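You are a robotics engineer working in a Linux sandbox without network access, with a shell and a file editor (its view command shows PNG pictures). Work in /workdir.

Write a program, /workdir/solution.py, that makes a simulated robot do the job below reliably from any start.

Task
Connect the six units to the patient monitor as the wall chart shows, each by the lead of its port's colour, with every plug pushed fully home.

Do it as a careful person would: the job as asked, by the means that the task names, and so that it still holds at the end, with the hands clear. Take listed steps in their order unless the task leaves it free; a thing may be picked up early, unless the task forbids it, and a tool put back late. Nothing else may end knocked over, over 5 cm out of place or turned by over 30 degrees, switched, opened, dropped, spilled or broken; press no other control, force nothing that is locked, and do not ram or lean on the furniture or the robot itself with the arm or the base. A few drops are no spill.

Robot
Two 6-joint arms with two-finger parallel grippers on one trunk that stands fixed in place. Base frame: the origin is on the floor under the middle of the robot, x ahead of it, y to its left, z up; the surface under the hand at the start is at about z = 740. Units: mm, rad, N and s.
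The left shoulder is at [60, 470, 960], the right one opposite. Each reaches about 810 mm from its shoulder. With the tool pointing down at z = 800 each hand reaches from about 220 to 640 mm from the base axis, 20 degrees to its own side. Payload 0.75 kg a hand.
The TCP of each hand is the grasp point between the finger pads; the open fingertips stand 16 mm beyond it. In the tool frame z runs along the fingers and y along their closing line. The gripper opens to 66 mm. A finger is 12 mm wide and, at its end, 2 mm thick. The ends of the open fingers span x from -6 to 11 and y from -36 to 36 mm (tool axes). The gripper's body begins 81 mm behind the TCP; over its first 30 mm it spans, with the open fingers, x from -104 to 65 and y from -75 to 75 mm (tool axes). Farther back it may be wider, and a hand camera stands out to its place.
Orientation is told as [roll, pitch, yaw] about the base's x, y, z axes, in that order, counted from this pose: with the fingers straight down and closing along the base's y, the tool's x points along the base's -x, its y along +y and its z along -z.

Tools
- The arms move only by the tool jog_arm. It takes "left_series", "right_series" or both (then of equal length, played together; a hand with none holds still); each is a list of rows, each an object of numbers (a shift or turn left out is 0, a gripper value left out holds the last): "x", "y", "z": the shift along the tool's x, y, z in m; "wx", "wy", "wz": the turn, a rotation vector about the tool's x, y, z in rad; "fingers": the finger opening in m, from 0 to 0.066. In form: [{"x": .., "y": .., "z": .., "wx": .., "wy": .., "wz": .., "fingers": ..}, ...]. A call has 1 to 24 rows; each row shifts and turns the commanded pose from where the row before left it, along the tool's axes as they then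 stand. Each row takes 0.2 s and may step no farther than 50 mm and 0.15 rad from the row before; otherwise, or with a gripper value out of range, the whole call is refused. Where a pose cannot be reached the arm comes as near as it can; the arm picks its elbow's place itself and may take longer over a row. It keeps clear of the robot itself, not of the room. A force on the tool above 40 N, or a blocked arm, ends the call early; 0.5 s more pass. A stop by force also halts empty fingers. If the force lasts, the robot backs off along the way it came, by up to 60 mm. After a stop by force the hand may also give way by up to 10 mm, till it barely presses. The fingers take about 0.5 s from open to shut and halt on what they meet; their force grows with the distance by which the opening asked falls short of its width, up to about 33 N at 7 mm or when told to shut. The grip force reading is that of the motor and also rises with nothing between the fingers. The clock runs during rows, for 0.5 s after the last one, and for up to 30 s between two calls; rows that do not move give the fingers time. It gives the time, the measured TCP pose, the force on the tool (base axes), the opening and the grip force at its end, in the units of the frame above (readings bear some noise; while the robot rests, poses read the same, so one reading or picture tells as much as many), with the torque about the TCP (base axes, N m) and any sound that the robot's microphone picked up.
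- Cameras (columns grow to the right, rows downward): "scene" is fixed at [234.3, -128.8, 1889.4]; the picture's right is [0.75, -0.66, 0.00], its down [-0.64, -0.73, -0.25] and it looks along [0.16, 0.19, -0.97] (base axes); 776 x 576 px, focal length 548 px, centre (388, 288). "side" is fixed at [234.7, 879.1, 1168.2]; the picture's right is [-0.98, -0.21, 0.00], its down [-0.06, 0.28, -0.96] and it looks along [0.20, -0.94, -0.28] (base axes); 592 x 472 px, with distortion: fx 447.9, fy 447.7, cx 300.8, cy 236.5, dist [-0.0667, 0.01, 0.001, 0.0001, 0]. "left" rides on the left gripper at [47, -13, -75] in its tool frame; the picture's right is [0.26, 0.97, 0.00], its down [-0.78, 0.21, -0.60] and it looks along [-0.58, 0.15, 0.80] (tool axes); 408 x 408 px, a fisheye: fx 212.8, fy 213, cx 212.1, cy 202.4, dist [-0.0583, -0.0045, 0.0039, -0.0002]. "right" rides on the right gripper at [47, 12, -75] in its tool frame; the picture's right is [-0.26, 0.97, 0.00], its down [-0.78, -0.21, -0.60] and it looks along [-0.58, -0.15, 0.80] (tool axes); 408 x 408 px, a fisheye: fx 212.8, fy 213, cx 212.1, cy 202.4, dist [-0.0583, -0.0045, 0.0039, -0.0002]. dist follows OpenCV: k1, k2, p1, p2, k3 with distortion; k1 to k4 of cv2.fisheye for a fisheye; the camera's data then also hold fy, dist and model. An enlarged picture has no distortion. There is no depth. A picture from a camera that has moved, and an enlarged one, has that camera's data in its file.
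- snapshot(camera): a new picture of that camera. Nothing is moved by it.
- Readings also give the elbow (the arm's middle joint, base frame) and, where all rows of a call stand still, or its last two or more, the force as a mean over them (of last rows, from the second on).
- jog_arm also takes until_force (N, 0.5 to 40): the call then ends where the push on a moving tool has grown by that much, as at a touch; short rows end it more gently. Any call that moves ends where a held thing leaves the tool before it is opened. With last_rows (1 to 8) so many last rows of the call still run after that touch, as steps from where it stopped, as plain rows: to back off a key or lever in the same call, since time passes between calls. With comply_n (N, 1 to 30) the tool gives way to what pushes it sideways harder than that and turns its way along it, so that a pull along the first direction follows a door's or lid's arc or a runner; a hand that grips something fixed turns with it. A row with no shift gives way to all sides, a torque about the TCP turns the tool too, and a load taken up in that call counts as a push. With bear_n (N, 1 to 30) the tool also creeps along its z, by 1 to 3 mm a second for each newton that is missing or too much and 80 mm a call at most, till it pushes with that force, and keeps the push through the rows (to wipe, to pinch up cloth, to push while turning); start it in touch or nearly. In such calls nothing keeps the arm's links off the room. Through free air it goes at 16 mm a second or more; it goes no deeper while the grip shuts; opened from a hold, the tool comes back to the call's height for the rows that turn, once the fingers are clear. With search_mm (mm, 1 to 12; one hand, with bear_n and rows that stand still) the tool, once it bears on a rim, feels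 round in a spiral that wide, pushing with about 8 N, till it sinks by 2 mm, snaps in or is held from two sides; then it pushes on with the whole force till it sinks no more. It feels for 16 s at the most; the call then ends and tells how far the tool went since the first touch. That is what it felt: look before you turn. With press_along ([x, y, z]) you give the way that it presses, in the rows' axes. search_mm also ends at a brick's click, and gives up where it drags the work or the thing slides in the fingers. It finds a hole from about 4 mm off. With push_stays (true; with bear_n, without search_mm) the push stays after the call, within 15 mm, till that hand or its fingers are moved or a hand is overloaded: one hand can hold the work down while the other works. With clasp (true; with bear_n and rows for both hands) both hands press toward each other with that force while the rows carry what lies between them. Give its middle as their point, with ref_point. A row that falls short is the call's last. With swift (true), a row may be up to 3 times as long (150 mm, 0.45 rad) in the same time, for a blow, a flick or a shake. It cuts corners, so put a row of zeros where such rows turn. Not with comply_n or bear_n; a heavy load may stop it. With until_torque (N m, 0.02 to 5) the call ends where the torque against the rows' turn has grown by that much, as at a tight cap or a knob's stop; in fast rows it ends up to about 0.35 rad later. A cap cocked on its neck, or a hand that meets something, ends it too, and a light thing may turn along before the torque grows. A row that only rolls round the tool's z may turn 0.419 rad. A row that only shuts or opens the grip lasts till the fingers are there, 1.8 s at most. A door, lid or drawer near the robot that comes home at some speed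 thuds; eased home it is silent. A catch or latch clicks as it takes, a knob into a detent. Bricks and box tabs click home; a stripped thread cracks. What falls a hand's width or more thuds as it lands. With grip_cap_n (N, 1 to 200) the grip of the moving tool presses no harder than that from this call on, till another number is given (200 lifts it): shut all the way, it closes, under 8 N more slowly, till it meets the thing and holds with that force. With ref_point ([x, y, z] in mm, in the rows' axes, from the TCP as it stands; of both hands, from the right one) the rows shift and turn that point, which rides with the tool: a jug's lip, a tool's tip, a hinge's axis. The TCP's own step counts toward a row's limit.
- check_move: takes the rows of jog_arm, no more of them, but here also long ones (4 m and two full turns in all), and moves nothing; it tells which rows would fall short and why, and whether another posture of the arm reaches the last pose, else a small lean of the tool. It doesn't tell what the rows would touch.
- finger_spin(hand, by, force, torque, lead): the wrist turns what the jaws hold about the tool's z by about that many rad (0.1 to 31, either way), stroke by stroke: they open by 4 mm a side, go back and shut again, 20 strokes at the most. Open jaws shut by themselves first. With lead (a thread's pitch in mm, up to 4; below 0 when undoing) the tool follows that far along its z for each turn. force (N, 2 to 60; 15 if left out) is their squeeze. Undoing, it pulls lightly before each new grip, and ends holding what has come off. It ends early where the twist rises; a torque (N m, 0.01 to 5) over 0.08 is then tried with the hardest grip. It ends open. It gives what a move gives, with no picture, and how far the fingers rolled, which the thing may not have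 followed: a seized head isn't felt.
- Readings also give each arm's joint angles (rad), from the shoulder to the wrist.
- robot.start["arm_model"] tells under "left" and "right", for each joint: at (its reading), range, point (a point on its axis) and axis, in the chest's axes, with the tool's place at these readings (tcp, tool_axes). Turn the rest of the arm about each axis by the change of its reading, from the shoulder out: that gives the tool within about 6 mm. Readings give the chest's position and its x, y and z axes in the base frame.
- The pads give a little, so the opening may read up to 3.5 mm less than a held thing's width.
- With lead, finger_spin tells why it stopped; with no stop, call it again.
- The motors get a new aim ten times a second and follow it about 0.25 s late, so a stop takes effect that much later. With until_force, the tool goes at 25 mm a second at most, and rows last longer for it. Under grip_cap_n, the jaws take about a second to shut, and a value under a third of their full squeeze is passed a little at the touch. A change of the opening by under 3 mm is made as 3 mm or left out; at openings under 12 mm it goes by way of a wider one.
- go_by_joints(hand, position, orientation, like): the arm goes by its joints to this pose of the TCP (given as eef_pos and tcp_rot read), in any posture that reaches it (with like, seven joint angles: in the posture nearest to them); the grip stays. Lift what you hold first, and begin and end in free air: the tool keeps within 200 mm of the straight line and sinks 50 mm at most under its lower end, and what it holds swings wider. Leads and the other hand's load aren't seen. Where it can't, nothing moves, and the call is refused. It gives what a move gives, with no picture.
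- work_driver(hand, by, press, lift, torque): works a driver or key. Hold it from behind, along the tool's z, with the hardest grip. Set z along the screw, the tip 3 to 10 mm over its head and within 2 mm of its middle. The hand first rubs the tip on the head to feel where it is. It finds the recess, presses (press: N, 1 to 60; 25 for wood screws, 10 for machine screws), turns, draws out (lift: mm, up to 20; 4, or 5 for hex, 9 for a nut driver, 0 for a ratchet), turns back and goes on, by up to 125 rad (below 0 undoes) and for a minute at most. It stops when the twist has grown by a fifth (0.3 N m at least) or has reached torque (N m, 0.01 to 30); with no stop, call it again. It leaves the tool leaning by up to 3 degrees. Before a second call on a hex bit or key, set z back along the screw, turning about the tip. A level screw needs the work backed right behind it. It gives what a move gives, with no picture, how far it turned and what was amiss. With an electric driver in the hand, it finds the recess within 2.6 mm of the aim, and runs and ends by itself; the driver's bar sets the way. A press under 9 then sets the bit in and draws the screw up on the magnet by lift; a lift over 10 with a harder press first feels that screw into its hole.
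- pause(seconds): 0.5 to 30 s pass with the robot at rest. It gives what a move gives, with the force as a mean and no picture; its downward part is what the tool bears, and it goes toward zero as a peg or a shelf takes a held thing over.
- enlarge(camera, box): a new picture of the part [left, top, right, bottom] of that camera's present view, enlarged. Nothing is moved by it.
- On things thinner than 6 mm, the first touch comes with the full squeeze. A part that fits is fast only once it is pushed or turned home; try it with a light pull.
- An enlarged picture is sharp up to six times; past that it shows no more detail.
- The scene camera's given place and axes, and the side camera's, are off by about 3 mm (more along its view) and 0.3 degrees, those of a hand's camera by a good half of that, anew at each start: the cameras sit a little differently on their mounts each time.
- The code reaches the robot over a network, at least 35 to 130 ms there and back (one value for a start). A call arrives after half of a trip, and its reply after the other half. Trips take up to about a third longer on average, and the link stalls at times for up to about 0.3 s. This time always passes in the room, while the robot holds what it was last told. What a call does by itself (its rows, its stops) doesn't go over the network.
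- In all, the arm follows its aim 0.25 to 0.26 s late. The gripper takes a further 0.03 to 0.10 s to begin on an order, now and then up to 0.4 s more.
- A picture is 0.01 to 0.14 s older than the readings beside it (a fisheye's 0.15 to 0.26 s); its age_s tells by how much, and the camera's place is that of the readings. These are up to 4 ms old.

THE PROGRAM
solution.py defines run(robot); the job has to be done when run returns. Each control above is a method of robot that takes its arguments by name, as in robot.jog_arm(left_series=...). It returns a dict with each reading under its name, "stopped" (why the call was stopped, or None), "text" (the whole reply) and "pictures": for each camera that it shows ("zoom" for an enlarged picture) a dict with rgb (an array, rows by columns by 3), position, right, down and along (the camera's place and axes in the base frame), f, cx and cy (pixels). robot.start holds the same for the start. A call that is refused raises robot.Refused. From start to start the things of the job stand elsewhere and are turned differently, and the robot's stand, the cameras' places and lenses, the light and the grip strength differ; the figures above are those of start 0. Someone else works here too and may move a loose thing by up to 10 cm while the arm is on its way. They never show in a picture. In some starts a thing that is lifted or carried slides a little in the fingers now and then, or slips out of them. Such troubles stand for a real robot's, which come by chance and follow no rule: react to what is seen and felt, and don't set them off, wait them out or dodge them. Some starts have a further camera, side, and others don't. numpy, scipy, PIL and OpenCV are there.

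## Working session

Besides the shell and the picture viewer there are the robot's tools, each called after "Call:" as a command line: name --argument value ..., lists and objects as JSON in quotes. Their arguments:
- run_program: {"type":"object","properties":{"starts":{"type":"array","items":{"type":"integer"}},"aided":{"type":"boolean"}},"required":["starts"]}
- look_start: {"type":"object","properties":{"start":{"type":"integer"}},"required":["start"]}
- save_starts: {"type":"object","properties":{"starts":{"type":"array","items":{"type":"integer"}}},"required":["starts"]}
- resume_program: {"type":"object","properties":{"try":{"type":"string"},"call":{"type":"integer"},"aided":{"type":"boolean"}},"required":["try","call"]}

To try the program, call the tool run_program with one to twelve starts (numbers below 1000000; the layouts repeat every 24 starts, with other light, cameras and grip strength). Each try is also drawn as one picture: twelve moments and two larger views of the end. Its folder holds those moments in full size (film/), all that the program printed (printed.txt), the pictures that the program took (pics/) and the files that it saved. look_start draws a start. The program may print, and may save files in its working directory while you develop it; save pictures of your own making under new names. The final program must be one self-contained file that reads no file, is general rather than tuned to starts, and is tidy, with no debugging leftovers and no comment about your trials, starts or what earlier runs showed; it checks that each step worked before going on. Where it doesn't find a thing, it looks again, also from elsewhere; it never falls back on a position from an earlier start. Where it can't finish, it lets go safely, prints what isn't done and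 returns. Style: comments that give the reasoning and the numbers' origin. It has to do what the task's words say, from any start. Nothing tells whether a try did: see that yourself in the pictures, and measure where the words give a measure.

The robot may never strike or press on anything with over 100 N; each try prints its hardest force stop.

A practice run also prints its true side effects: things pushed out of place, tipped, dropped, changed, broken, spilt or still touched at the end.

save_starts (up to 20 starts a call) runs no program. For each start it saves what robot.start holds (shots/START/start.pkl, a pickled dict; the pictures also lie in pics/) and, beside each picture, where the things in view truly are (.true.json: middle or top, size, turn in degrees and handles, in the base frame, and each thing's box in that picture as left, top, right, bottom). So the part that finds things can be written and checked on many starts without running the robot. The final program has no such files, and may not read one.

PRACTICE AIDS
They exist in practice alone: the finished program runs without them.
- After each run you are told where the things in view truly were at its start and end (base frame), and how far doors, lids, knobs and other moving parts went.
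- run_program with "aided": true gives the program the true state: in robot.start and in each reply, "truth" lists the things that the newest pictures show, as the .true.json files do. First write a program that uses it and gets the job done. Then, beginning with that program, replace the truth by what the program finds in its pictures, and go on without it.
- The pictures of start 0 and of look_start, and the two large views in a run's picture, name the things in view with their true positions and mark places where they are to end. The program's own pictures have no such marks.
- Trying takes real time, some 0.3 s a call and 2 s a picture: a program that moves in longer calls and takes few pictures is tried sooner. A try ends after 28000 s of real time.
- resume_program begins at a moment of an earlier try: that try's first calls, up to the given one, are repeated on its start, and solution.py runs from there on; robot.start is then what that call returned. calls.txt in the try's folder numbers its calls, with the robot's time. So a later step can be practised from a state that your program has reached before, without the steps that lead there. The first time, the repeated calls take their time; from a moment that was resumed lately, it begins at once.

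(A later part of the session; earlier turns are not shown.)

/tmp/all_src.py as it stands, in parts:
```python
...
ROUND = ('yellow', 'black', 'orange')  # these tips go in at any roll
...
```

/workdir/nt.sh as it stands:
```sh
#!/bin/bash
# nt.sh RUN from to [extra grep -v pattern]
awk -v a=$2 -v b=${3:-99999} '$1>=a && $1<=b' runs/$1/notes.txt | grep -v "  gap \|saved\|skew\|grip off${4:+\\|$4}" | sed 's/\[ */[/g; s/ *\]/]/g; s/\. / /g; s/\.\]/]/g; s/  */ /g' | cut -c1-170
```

View /workdir/v/a.png

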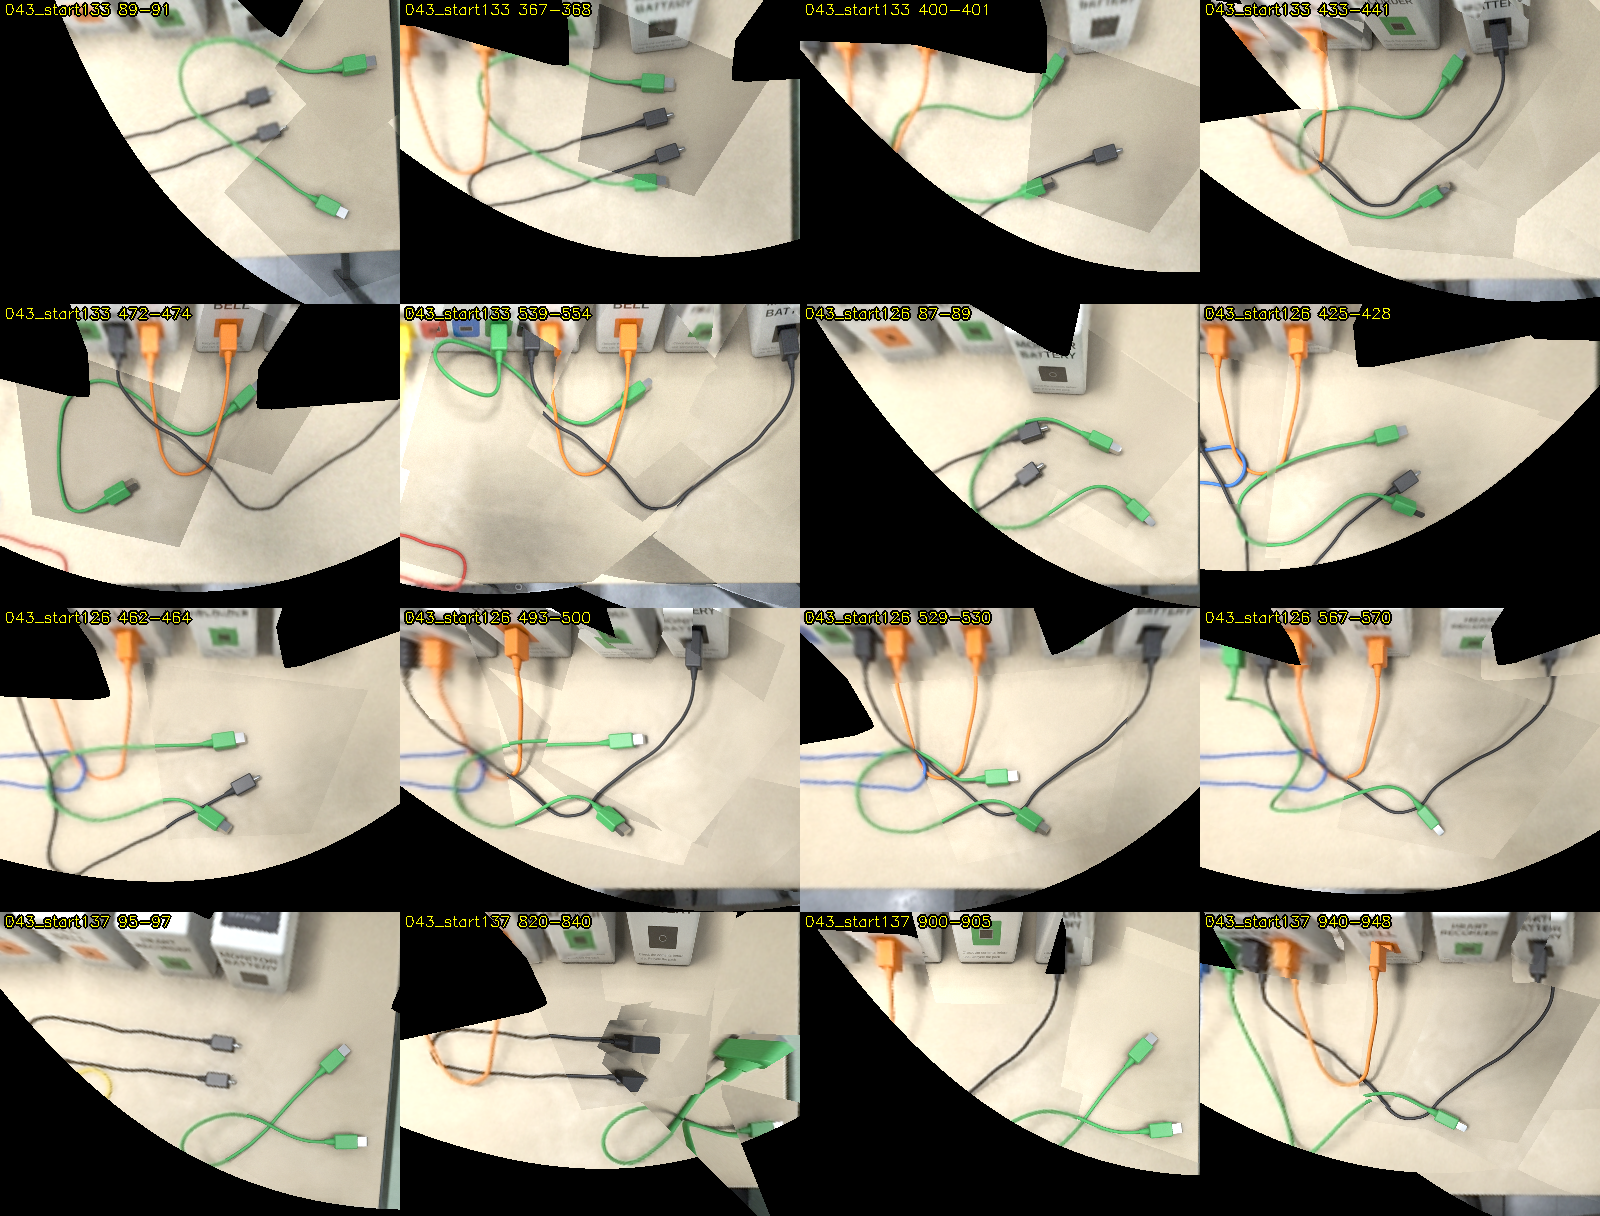

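```bash
cd /workdir; ./nt.sh 043_start143 180 270 | cut -c1-130; ./nt.sh 043_start143 528 575 | cut -c1-130;  ./nt.sh 043_start143 640 722 | grep -v "port " | cut -c1-130; OMP_NUM_THREADS=1 python3 mo.py .8 4 "043_start143:[(492,493,-250),(517,530,-250),(571,573,-200),(608,609,-250),(641,642,-300),(669,677,-200),(722,736,-150)]"
```

```text
183 fit orange 103 0.99 [387, 124, 747, 0, 1, -43]
183 fit orange 143 0.99 [418, 157, 748, -1, 1, -43]
183 ROUND orange orange [387 124 747 0 1 -43] right [0 0 28 6] [396 -59 -63] pivot
187 standoff 109 0.99 [1.4 1.2 0.9 -0.1 -0.4 -0.2] [389 123 748 -0 0 -44]
187 beside 0.09
189 near 144 1.00 [1 -0.1 0.2 0.3 -0.2 -0] [389.2 122.7 748.2 0.2 0.2 -43.6]
192 shut 0.0 of 21.1 6.5
192 TROUBLE the fingers shut on 0 mm, not on the orange plug alone
198 port monitor 177 0.99 [2.13 1.44 1.53 0.08 -0.07 -0.45]
200 port orange 96 1.00 [0.67 -0.35 0.34 0.01 -0 -0.26]
204 fit orange 147 0.99 [402, 140, 746, 0, 0, -33]
204 fit orange 105 0.98 [418, 157, 746, 1, 0, -43]
204 WAY orange orange [402 140 746 0 0 -33] left [45 0 0 1] 
207 standoff 87 0.90 [1.2 0.8 1.1 -0.6 -2.4 -0.2] [404 140 747 -0 -2 -34]
207 beside 0.51
209 near 61 0.73 [-0.4 -0.1 0.9 0 0.9 0.2] [403.2 140.5 748.3 -0.1 -0.8 -33.4]
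218 TROUBLE something lies under the fingers
236 TUG orange [402 140 746 0 0 -33] [355 171 748 0 0 -30] left [20 0 0 2] [292 178 748 0 0 -30]
243 cable 2.9
251 port monitor 177 1.00 [-2.09 -1.87 -1.38 -0.02 0.04 0.1]
253 port orange 96 1.00 [-3.26 -1.25 -0.91 0.01 0 0.67]
256 fit orange 121 1.00 [342, 147, 746, 1, -2, -33]
256 fit orange 131 1.00 [378, 177, 746, 0, 0, -37]
256 ROUND orange orange [342 147 746 1 -2 -33] right [0 0 28 6] [387 -58 -73] pivot
260 standoff 87 0.99 [1.8 0.9 0.8 -0.4 1.6 -0.1] [344 147 747 1 -0 -33]
260 beside 0.91
262 near 143 1.00 [0.6 -0.3 0.8 -0.8 0.1 -0.1] [344.6 146.2 747.7 -0.1 0.3 -33.5]
265 shut 0.0 of 21.1 6.5
265 TROUBLE the fingers shut on 0 mm, not on the orange plug alone
528 fit black 38 0.33 [343, 74, 742, 85, -20, 113]
528 fit black 30 0.28 [361, 17, 753, 2, -4, -74]
529 fit black 63 0.77 [403, -53, 754, 0, 6, -63]
530 fit black 96 0.81 [402, -50, 746, 65, -1, -64]
530 fit black 40 0.23 [341, 75, 742, 88, -10, 111]
530 WAY black monitor [402 -50 746 65 -1 -64] left [45 0 -90 1] 
534 standoff 112 0.81 [5.3 0.4 3.7 -64.9 0.1 -0.2] [402 -56 748 0 -1 -64]
534 ROUND black monitor [402 -56 748 0 -1 -64] left [20 0 0 6] [408 -85 -44] pivot
536 standoff 118 0.77 [0.2 -0.2 -0.5 0.3 -0.6 -0.1] [402 -56 748 1 -2 -64]
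536 beside 0.09
538 near 77 0.78 [0.1 -0.1 0.5 -0.9 1.2 0] [401.8 -56.6 748 -0.1 -0.7 -64]
541 shut 16.8 of 18.0 6.5
548 pivoted 18.5 3.1 [-2.5 0.9 -0.4 -0.1 -0.6 -0.4]
550 in hand 87 0.78 [3.4 0 1.4 0.1 -1.9 0.7] 17.2
553 in hand 36 0.32 [-4.1 -0 -9.4 -2.6 61 -1.1] 17.0
553 TROUBLE the black plug is not seen in the fingers
562 port yellow 65 0.98 [-0.12 -0.3 -0.03 -0.01 0.01 0.1]
564 port orange 9 0.14 [-17.21 46.07 0.03 -0 0 0.59]
564 port orange 50 0.91 [-12.26 43.96 -0.31 -0.03 -0.01 -35.93]
566 port monitor 206 1.00 [-0.11 0.03 -0.1 -0.04 0 0.01]
569 port black 96 1.00 [-0.25 -0.26 0.38 0.05 0.01 -0.17]
572 fit black 100 0.97 [475, 60, 749, -1, -1, 5]
573 fit black 106 0.99 [360, -82, 754, -3, 2, -80]
573 WAY black monitor [475 60 749 -1 -1 5] left [45 0 0 1] 
642 fit green 88 0.99 [422, -284, 752, 0, -3, -66]
642 fit green 78 0.94 [380, -303, 749, 1, 0, -67]
642 ROUND green monitor [422 -284 752 -0 -3 -66] right [45 0 0 6] [433 87 34] 
644 standoff 97 1.00 [4 -0.3 -0.4 1.4 2.3 0.5] [424 -288 751 1 -1 -66]
644 beside 0.21
646 near 87 1.00 [0.2 -0.2 0.3 -0.1 0.5 -0.2] [423.7 -288.1 751.5 0.8 -0.3 -66.2]
648 shut 16.8 of 18.0 6.5
670 fit green 84 0.82 [446, -15, 748, -1, 1, 26]
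671 fit green 81 0.98 [376, -293, 749, 1, 0, -67]
674 fit green 69 0.78 [446, -14, 748, -1, 1, 26]
677 fit green 79 0.76 [447, -14, 743, -5, 5, 26]
677 ROUND green monitor [446 -15 748 -1 1 26] left [30 0 -12 6] [478 115 46] pivot
680 standoff 138 0.95 [-1.5 -2.7 -0.2 0.5 -3.1 0.2] [445 -18 748 -1 -2 26]
680 beside 0.22
682 near 138 1.00 [0.1 0.4 0.8 0.5 1.1 -0] [445.4 -17.5 748.1 -0.3 -1.5 26.1]
685 shut 17.7 of 19.8 6.5
692 pivoted 18.9 4.3 [-5.3 -0.1 5.2 -0.5 -0.1 -0.5]
694 in hand 57 0.52 [11.5 0.1 -0.1 0.9 -2.6 -0.9] 17.7
694 TROUBLE the green plug is not seen in the fingers
721 TROUBLE the left arm was stopped: stopped in row 12 (left hand): the force on the tool passed its limit at 46 N (the readings 
```

View /workdir/v/a.png

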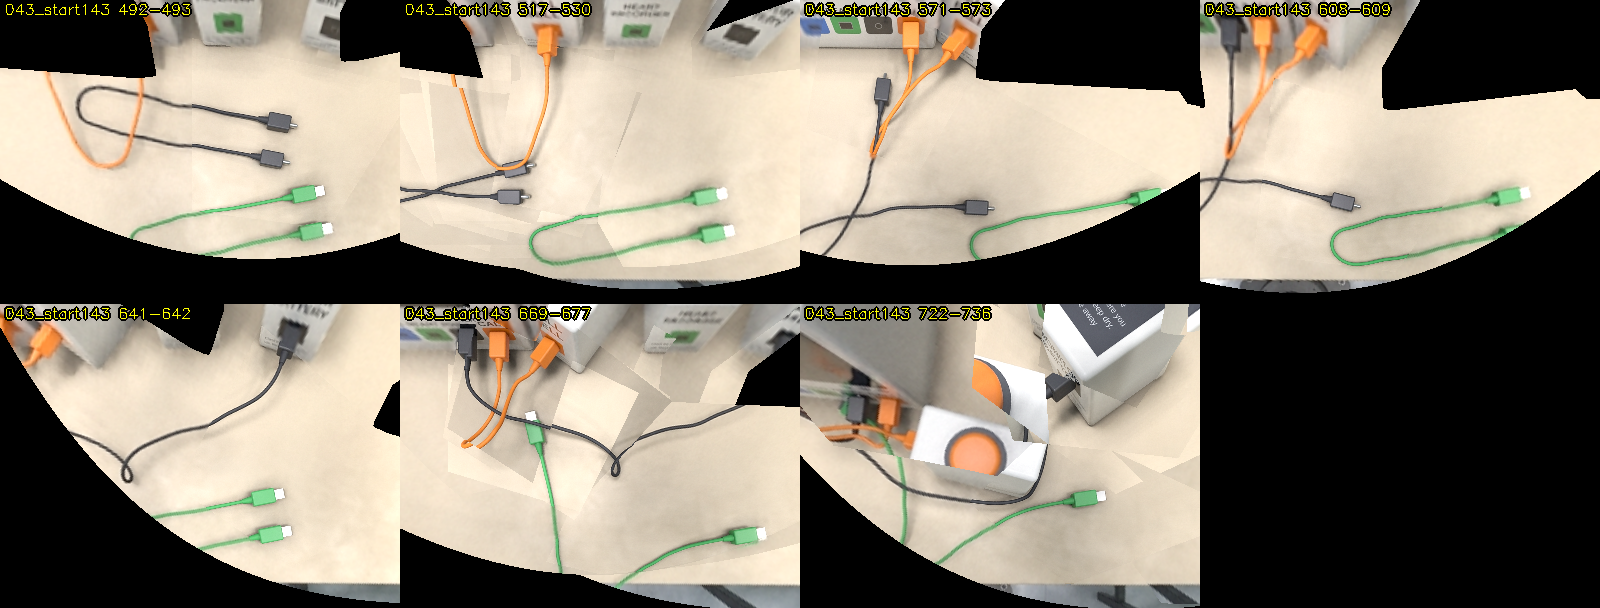

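```bash
cd /workdir; cat > t54.py <<'EOF'
import glob,re,sys
for f in sorted(glob.glob('runs/04[0-3]_*/notes.txt'),key=lambda f:(int(f.split('start')[1].split('/')[0])%24,f)):
    L=[l.strip() for l in open(f) if re.match(r'\d+ (WAY|ROUND|TROUBLE|HOME|STUCK|TUG|ASKEW|shut)',l)]
    s=int(f.split('start')[1].split('/')[0])
    for i,l in enumerate(L):
        if ' ROUND' in l and 'pivot' not in l and ' off ' not in l and i+1<len(L) and 'shut' in L[i+1]:
            num=lambda t:[[int(float(x)) for x in g.split()] for g in re.findall(r'\[([^\]]*)\]',t)]
            g=num(l);nx=next((m for m in L[i+1:] if re.match(r'\d+ (WAY|ROUND|TUG)',m)),None)
            j=next((k for k in range(i+1,len(L)) if re.search('HOME|STUCK',L[k])),len(L))
            tr=sum('TROUBLE' in m for m in L[i:j]);r=num(nx)[0] if nx else [0]*6
            print('L%d'%(s%24),s,*l.split()[:1],*[w[:3] for w in l.split()[2:4]],[g[0][k] for k in(0,1,3,5)],'>',g[2],'rest',[r[k] for k in(0,1,3,5)],'T%d'%tr)
EOF
python3 t54.py | tr -d ','
```

```text
L0 72 416 gre mon [324 -246 -1 -65] > [465 65 35] rest [467 65 0 35] T0
L0 120 445 gre mon [325 -246 -2 -65] > [403 46 35] rest [402 45 -2 34] T0
L4 76 155 ora ora [412 66 0 -128] > [387 -51 -108] rest [390 -49 -3 -97] T0
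L6 78 388 yel mon [467 322 0 47] > [429 233 47] rest [481 252 -65 85] T2
L6 78 494 bla mon [376 -234 1 -68] > [418 64 32] rest [413 49 -23 28] T2
L6 78 705 gre mon [369 -329 -6 -130] > [386 90 -110] rest [381 140 2 127] T0
L6 78 790 gre gre [392 103 2 -166] > [325 -74 -106] rest [329 -27 -12 -101] T0
L6 102 393 bla mon [379 -234 -3 -72] > [422 64 28] rest [420 62 1 27] T0
L6 102 496 gre mon [366 -329 -3 -126] > [384 91 -86] rest [337 140 2 115] T0
L6 102 608 gre gre [377 70 7 -110] > [343 -19 -110] rest [343 -11 7 -71] T0
L6 126 400 bla mon [378 -234 3 -74] > [391 65 26] rest [390 62 -3 29] T0
L6 126 502 gre mon [377 -179 1 -86] > [322 -57 -66] rest [334 -90 -7 -89] T0
L7 79 405 gre mon [385 -277 0 -62] > [386 53 58] rest [385 53 -2 56] T0
L9 129 557 blu mon [465 -17 90 -40] > [365 25 -40] rest [364 18 91 -45] T0
L9 129 586 blu mon [365 16 90 -45] > [330 39 -45] rest [349 36 -1 -64] T0
L10 106 396 blu mon [479 153 5 68] > [436 101 48] rest [444 109 7 73] T0
L10 106 494 red mon [396 211 0 81] > [405 116 61] rest [408 120 0 69] T0
L11 59 344 blu mon [380 335 3 80] > [373 -29 -20] rest [374 -28 0 -44] T0
L11 107 326 blu mon [378 327 2 80] > [372 -38 -20] rest [374 -39 1 -43] T0
L13 133 441 gre mon [378 -287 -64 -49] > [394 48 31] rest [356 -46 -36 -52] T0
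L13 133 639 gre gre [427 -56 90 -30] > [364 -34 -30] rest [328 24 0 120] T3
L13 133 902 gre gre [375 69 86 -82] > [373 -143 -102] rest [387 -111 87 -69] T0
L13 133 960 gre gre [387 -111 87 -69] > [365 -175 -89] rest [388 309 3 66] T0
L13 133 1178 gre gre [385 -111 85 -75] > [363 -174 -95] rest [387 -123 87 -75] T0
L13 133 1210 gre gre [387 -123 87 -75] > [366 -186 -95] rest [388 -130 87 -74] T0
L13 133 1242 gre gre [388 -130 87 -74] > [366 -193 -94] rest [390 -134 17 -70] T0
L13 133 1276 gre gre [387 -136 88 -71] > [365 -199 -91] rest [388 -140 -87 -66] T0
L13 133 1316 gre gre [387 -142 90 -69] > [328 -150 -89] rest [374 -101 84 -72] T0
L13 133 1348 gre gre [374 -101 84 -72] > [352 -165 -92] rest [385 -121 85 -71] T0
L13 133 1379 gre gre [385 -121 85 -71] > [363 -185 -91] rest [387 -131 16 -71] T0
L13 133 1412 gre gre [385 -132 89 -69] > [359 -166 -69] rest [381 -118 86 -73] T0
L13 133 1448 gre gre [379 -112 87 -70] > [358 -175 -90] rest [385 -128 87 -71] T0
L13 133 1503 gre gre [385 -128 87 -71] > [363 -191 -91] rest [387 -137 86 -72] T0
L13 133 1535 gre gre [387 -137 86 -72] > [395 -196 -92] rest [393 -168 93 -71] T0
L13 133 1571 gre gre [393 -168 93 -71] > [329 -146 -71] rest [367 -103 85 -75] T0
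L13 133 1605 gre gre [367 -103 85 -75] > [341 -137 -75] rest [338 -68 93 -96] T0
L13 133 1640 gre gre [338 -68 93 -96] > [350 -157 -76] rest [380 -115 86 -70] T0
L13 133 1675 gre gre [378 -108 87 -68] > [356 -172 -88] rest [383 -127 86 -72] T0
L13 133 1707 gre gre [383 -127 86 -72] > [361 -190 -92] rest [386 -137 87 -71] T0
L13 133 1739 gre gre [386 -137 87 -71] > [326 -145 -91] rest [362 -105 89 -76] T0
L13 133 1771 gre gre [362 -105 89 -76] > [336 -138 -76] rest [0 0 0 0] T0
L15 63 338 gre mon [345 -228 -3 -108] > [446 30 -8] rest [446 32 -1 -2] T0
L15 63 430 bla mon [423 -339 0 -78] > [437 -250 -38] rest [443 -268 -3 -63] T0
L15 63 458 bla mon [443 -268 -3 -63] > [418 -234 -43] rest [422 -249 -1 -65] T0
L15 63 477 bla mon [422 -249 -1 -65] > [367 -211 -65] rest [397 -243 -3 -71] T0
L15 63 495 bla mon [397 -243 -3 -71] > [422 -277 -71] rest [420 -274 -3 -68] T0
L15 63 513 bla mon [420 -274 -3 -68] > [385 -299 -88] rest [384 -296 -3 -84] T0
L15 63 531 bla mon [384 -296 -3 -84] > [418 -271 -64] rest [417 -268 -3 -63] T0
L15 63 549 bla mon [417 -268 -3 -63] > [408 -327 -63] rest [405 -325 -3 -66] T0
L15 63 567 bla mon [405 -325 -3 -66] > [439 -300 -46] rest [436 -297 -3 -47] T0
L15 63 585 bla mon [436 -297 -3 -47] > [411 -263 -27] rest [520 415 0 52] T0
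L15 63 770 bla mon [410 -265 -3 -37] > [435 -299 -37] rest [433 -300 -1 -42] T0
L15 63 788 bla mon [433 -300 -1 -42] > [423 -359 -62] rest [423 -357 -2 -61] T0
L15 63 805 bla mon [423 -357 -2 -61] > [432 -297 -41] rest [430 -294 -4 -38] T0
L15 63 822 bla mon [430 -294 -4 -38] > [405 -260 -18] rest [402 -262 0 -25] T0
L15 63 840 bla mon [402 -262 0 -25] > [427 -297 -25] rest [426 -297 -1 -31] T0
L15 63 858 bla mon [426 -297 -1 -31] > [461 -272 -11] rest [461 -272 -1 -14] T0
L15 63 877 bla mon [461 -272 -1 -14] > [426 -297 -14] rest [429 -299 -1 -29] T0
L15 63 896 bla mon [429 -299 -1 -29] > [463 -274 -9] rest [463 -274 -1 -14] T0
L15 63 915 bla mon [463 -274 -1 -14] > [429 -299 -14] rest [432 -303 0 -29] T0
L15 111 365 gre mon [345 -228 -3 -108] > [446 29 -8] rest [443 28 -1 -3] T0
L17 65 601 blu mon [490 180 1 11] > [407 -53 -49] rest [283 -64 0 -60] T3
L17 89 572 blu mon [518 144 1 68] > [389 96 68] rest [449 97 2 61] T0
L17 89 710 red mon [498 363 1 63] > [369 -46 -57] rest [386 -8 0 -63] T0
L17 137 501 blu mon [521 149 1 83] > [435 -54 43] rest [521 148 1 86] T2
L17 137 525 blu mon [521 148 1 86] > [435 -54 46] rest [441 -46 1 48] T1
L17 137 726 red mon [498 363 2 63] > [369 -47 -57] rest [369 -47 1 -72] T0
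L17 137 948 gre gre [307 -359 87 -123] > [340 -332 -103] rest [340 -329 -5 -117] T0
L17 137 982 gre gre [338 -329 70 -117] > [284 -264 -117] rest [306 -266 2 -113] T0
L18 90 140 ora ora [433 171 -8 -119] > [351 -42 -99] rest [354 -38 2 -80] T0
L18 90 432 gre mon [346 -241 0 -118] > [368 -30 -78] rest [373 -38 -5 -44] T0
L19 67 427 bla mon [436 -200 -3 -93] > [402 -81 -53] rest [402 -82 -3 -55] T0
L19 67 514 gre mon [356 -299 2 -73] > [463 95 47] rest [460 73 -1 54] T3
L19 115 465 bla mon [435 -200 -3 -93] > [402 -80 -53] rest [401 -82 -5 -55] T1
L19 115 604 gre mon [356 -298 2 -73] > [465 95 47] rest [464 72 -2 53] T0
L19 139 613 bla mon [435 -198 -3 -92] > [431 -79 -52] rest [428 -82 6 -53] T0
L19 139 718 gre mon [356 -297 1 -72] > [463 96 48] rest [463 96 -2 53] T0
L20 68 370 blu mon [541 219 1 52] > [411 -91 -48] rest [411 -89 0 -72] T0
L22 70 413 gre mon [490 -121 -2 -95] > [361 33 -95] rest [374 21 -5 -41] T0
L22 70 510 bla mon [500 -236 -2 -71] > [371 -82 -51] rest [341 -107 0 -106] T0
L22 142 576 bla mon [498 -232 -3 -44] > [399 52 56] rest [400 51 -5 50] T1
L23 71 362 bla mon [500 -233 -4 -87] > [513 -292 -87] rest [510 -287 -3 -90] T0
L23 71 379 bla mon [510 -287 -3 -90] > [487 -323 -90] rest [485 -319 -3 -90] T0
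L23 71 396 bla mon [485 -319 -3 -90] > [543 -307 -70] rest [451 -238 -4 -78] T0
L23 71 413 bla mon [451 -238 -4 -78] > [474 -202 -58] rest [439 -252 -3 -89] T0
L23 71 431 bla mon [439 -252 -3 -89] > [462 -216 -69] rest [433 -257 -53 -95] T0
L23 71 452 bla mon [436 -260 1 -94] > [459 -224 -74] rest [456 -231 -1 -74] T0
L23 71 471 bla mon [456 -231 -1 -74] > [479 -195 -54] rest [448 -253 -2 -85] T0
L23 71 489 bla mon [448 -253 -2 -85] > [471 -217 -65] rest [454 -252 -2 -82] T0
L23 71 507 bla mon [454 -252 -2 -82] > [477 -216 -62] rest [421 -286 -1 -66] T0
L23 71 524 gre mon [421 -286 -1 -66] > [408 49 34] rest [406 52 1 47] T0
L23 71 719 bla mon [539 -306 -2 -79] > [503 -283 -79] rest [502 -285 -4 -87] T0
L23 71 737 bla mon [502 -285 -4 -87] > [525 -249 -67] rest [525 -251 -3 -77] T0
L23 71 755 bla mon [525 -251 -3 -77] > [512 -192 -57] rest [509 -191 -1 -68] T0
L23 71 772 bla mon [509 -191 -1 -68] > [522 -249 -68] rest [520 -248 -3 -72] T0
L23 71 790 bla mon [520 -248 -3 -72] > [497 -283 -72] rest [494 -277 -3 -82] T0
L23 71 808 bla mon [494 -277 -3 -82] > [517 -242 -62] rest [515 -240 -3 -70] T0
L23 71 825 bla mon [515 -240 -3 -70] > [492 -276 -90] rest [491 -272 -3 -89] T0
L23 71 842 bla mon [491 -272 -3 -89] > [514 -236 -69] rest [514 -234 -2 -72] T0
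L23 71 860 bla mon [514 -234 -2 -72] > [478 -211 -72] rest [477 -212 4 97] T0
L23 71 923 bla mon [477 -211 0 -83] > [513 -234 -83] rest [512 -235 -4 -82] T0
L23 71 941 bla mon [512 -235 -4 -82] > [489 -271 -82] rest [487 -268 -3 -83] T0
L23 71 958 bla mon [487 -268 -3 -83] > [510 -232 -63] rest [508 -231 -2 -71] T0
L23 71 976 bla mon [508 -231 -2 -71] > [521 -290 -71] rest [519 -285 -2 -76] T0
L23 71 993 bla mon [519 -285 -2 -76] > [532 -343 -76] rest [425 -283 -3 -92] T0
L23 71 1011 bla mon [425 -283 -3 -92] > [448 -247 -72] rest [422 -280 -1 -104] T0
L23 71 1030 bla mon [422 -280 -1 -104] > [444 -245 -84] rest [426 -269 0 -96] T0
L23 71 1048 bla mon [426 -269 0 -96] > [448 -233 -76] rest [423 -269 -3 -97] T0
L23 71 1067 bla mon [423 -269 -3 -97] > [446 -233 -77] rest [0 0 0 0] T0
L23 95 413 bla mon [502 -236 -5 -86] > [404 -73 -46] rest [403 -71 -5 -45] T0
L23 95 547 gre mon [422 -285 -1 -66] > [431 86 34] rest [431 86 -1 56] T0
L23 143 493 bla mon [501 -236 -7 -87] > [368 -50 -67] rest [402 -50 65 -64] T1
L23 143 642 gre mon [422 -284 0 -66] > [433 87 34] rest [446 -15 -1 26] T10
```

```bash
cd /workdir && ls && wc -l src/*.py
```

```text
an.py
an2.py
an3.py
arm.py
ba.py
base.py
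build.py
dbg.py
e.py
ed.py
ev.sh
exp
expbase.py
g1.py
lay.py
mo.py
mont.py
near.py
ns.sh
nt.sh
old
pics
plan_view.py
plot.py
pv.py
rec.py
replay.py
runs
shots
show.py
solution.py
src
src_030
src_033
src_036
src_039
src_040
src_041
src_042
src_043
start0
strip.py
surveys.py
sv.py
t1.py
t10.py
t11.py
t12.py
t13.py
t14.py
t15.py
t16.py
t17.py
t18.py
t19.py
t2.py
t20.py
t21.py
t22.py
t23.py
t24.py
t25.py
t26.py
t27.py
t28.py
t29.py
t3.py
t30.py
t31.py
t32.py
t33.py
t34.py
t35.py
t36.py
t37.py
t38.py
t39.py
t4.py
t40.py
t41.py
t42.py
t43.py
t44.py
t45.py
t46.py
t47.py
t48.py
t49.py
t5.py
t50.py
t51.py
t52.py
t53.py
t54.py
t6.py
t7.py
t8.py
t9.py
tr.py
v
vis.py
   194 src/m1_geom.py
   466 src/m2_vision.py
   243 src/m3_arm.py
   141 src/m4_room.py
   312 src/m5_scene.py
   430 src/m6_ways.py
   552 src/m7_job.py
  2338 total
```

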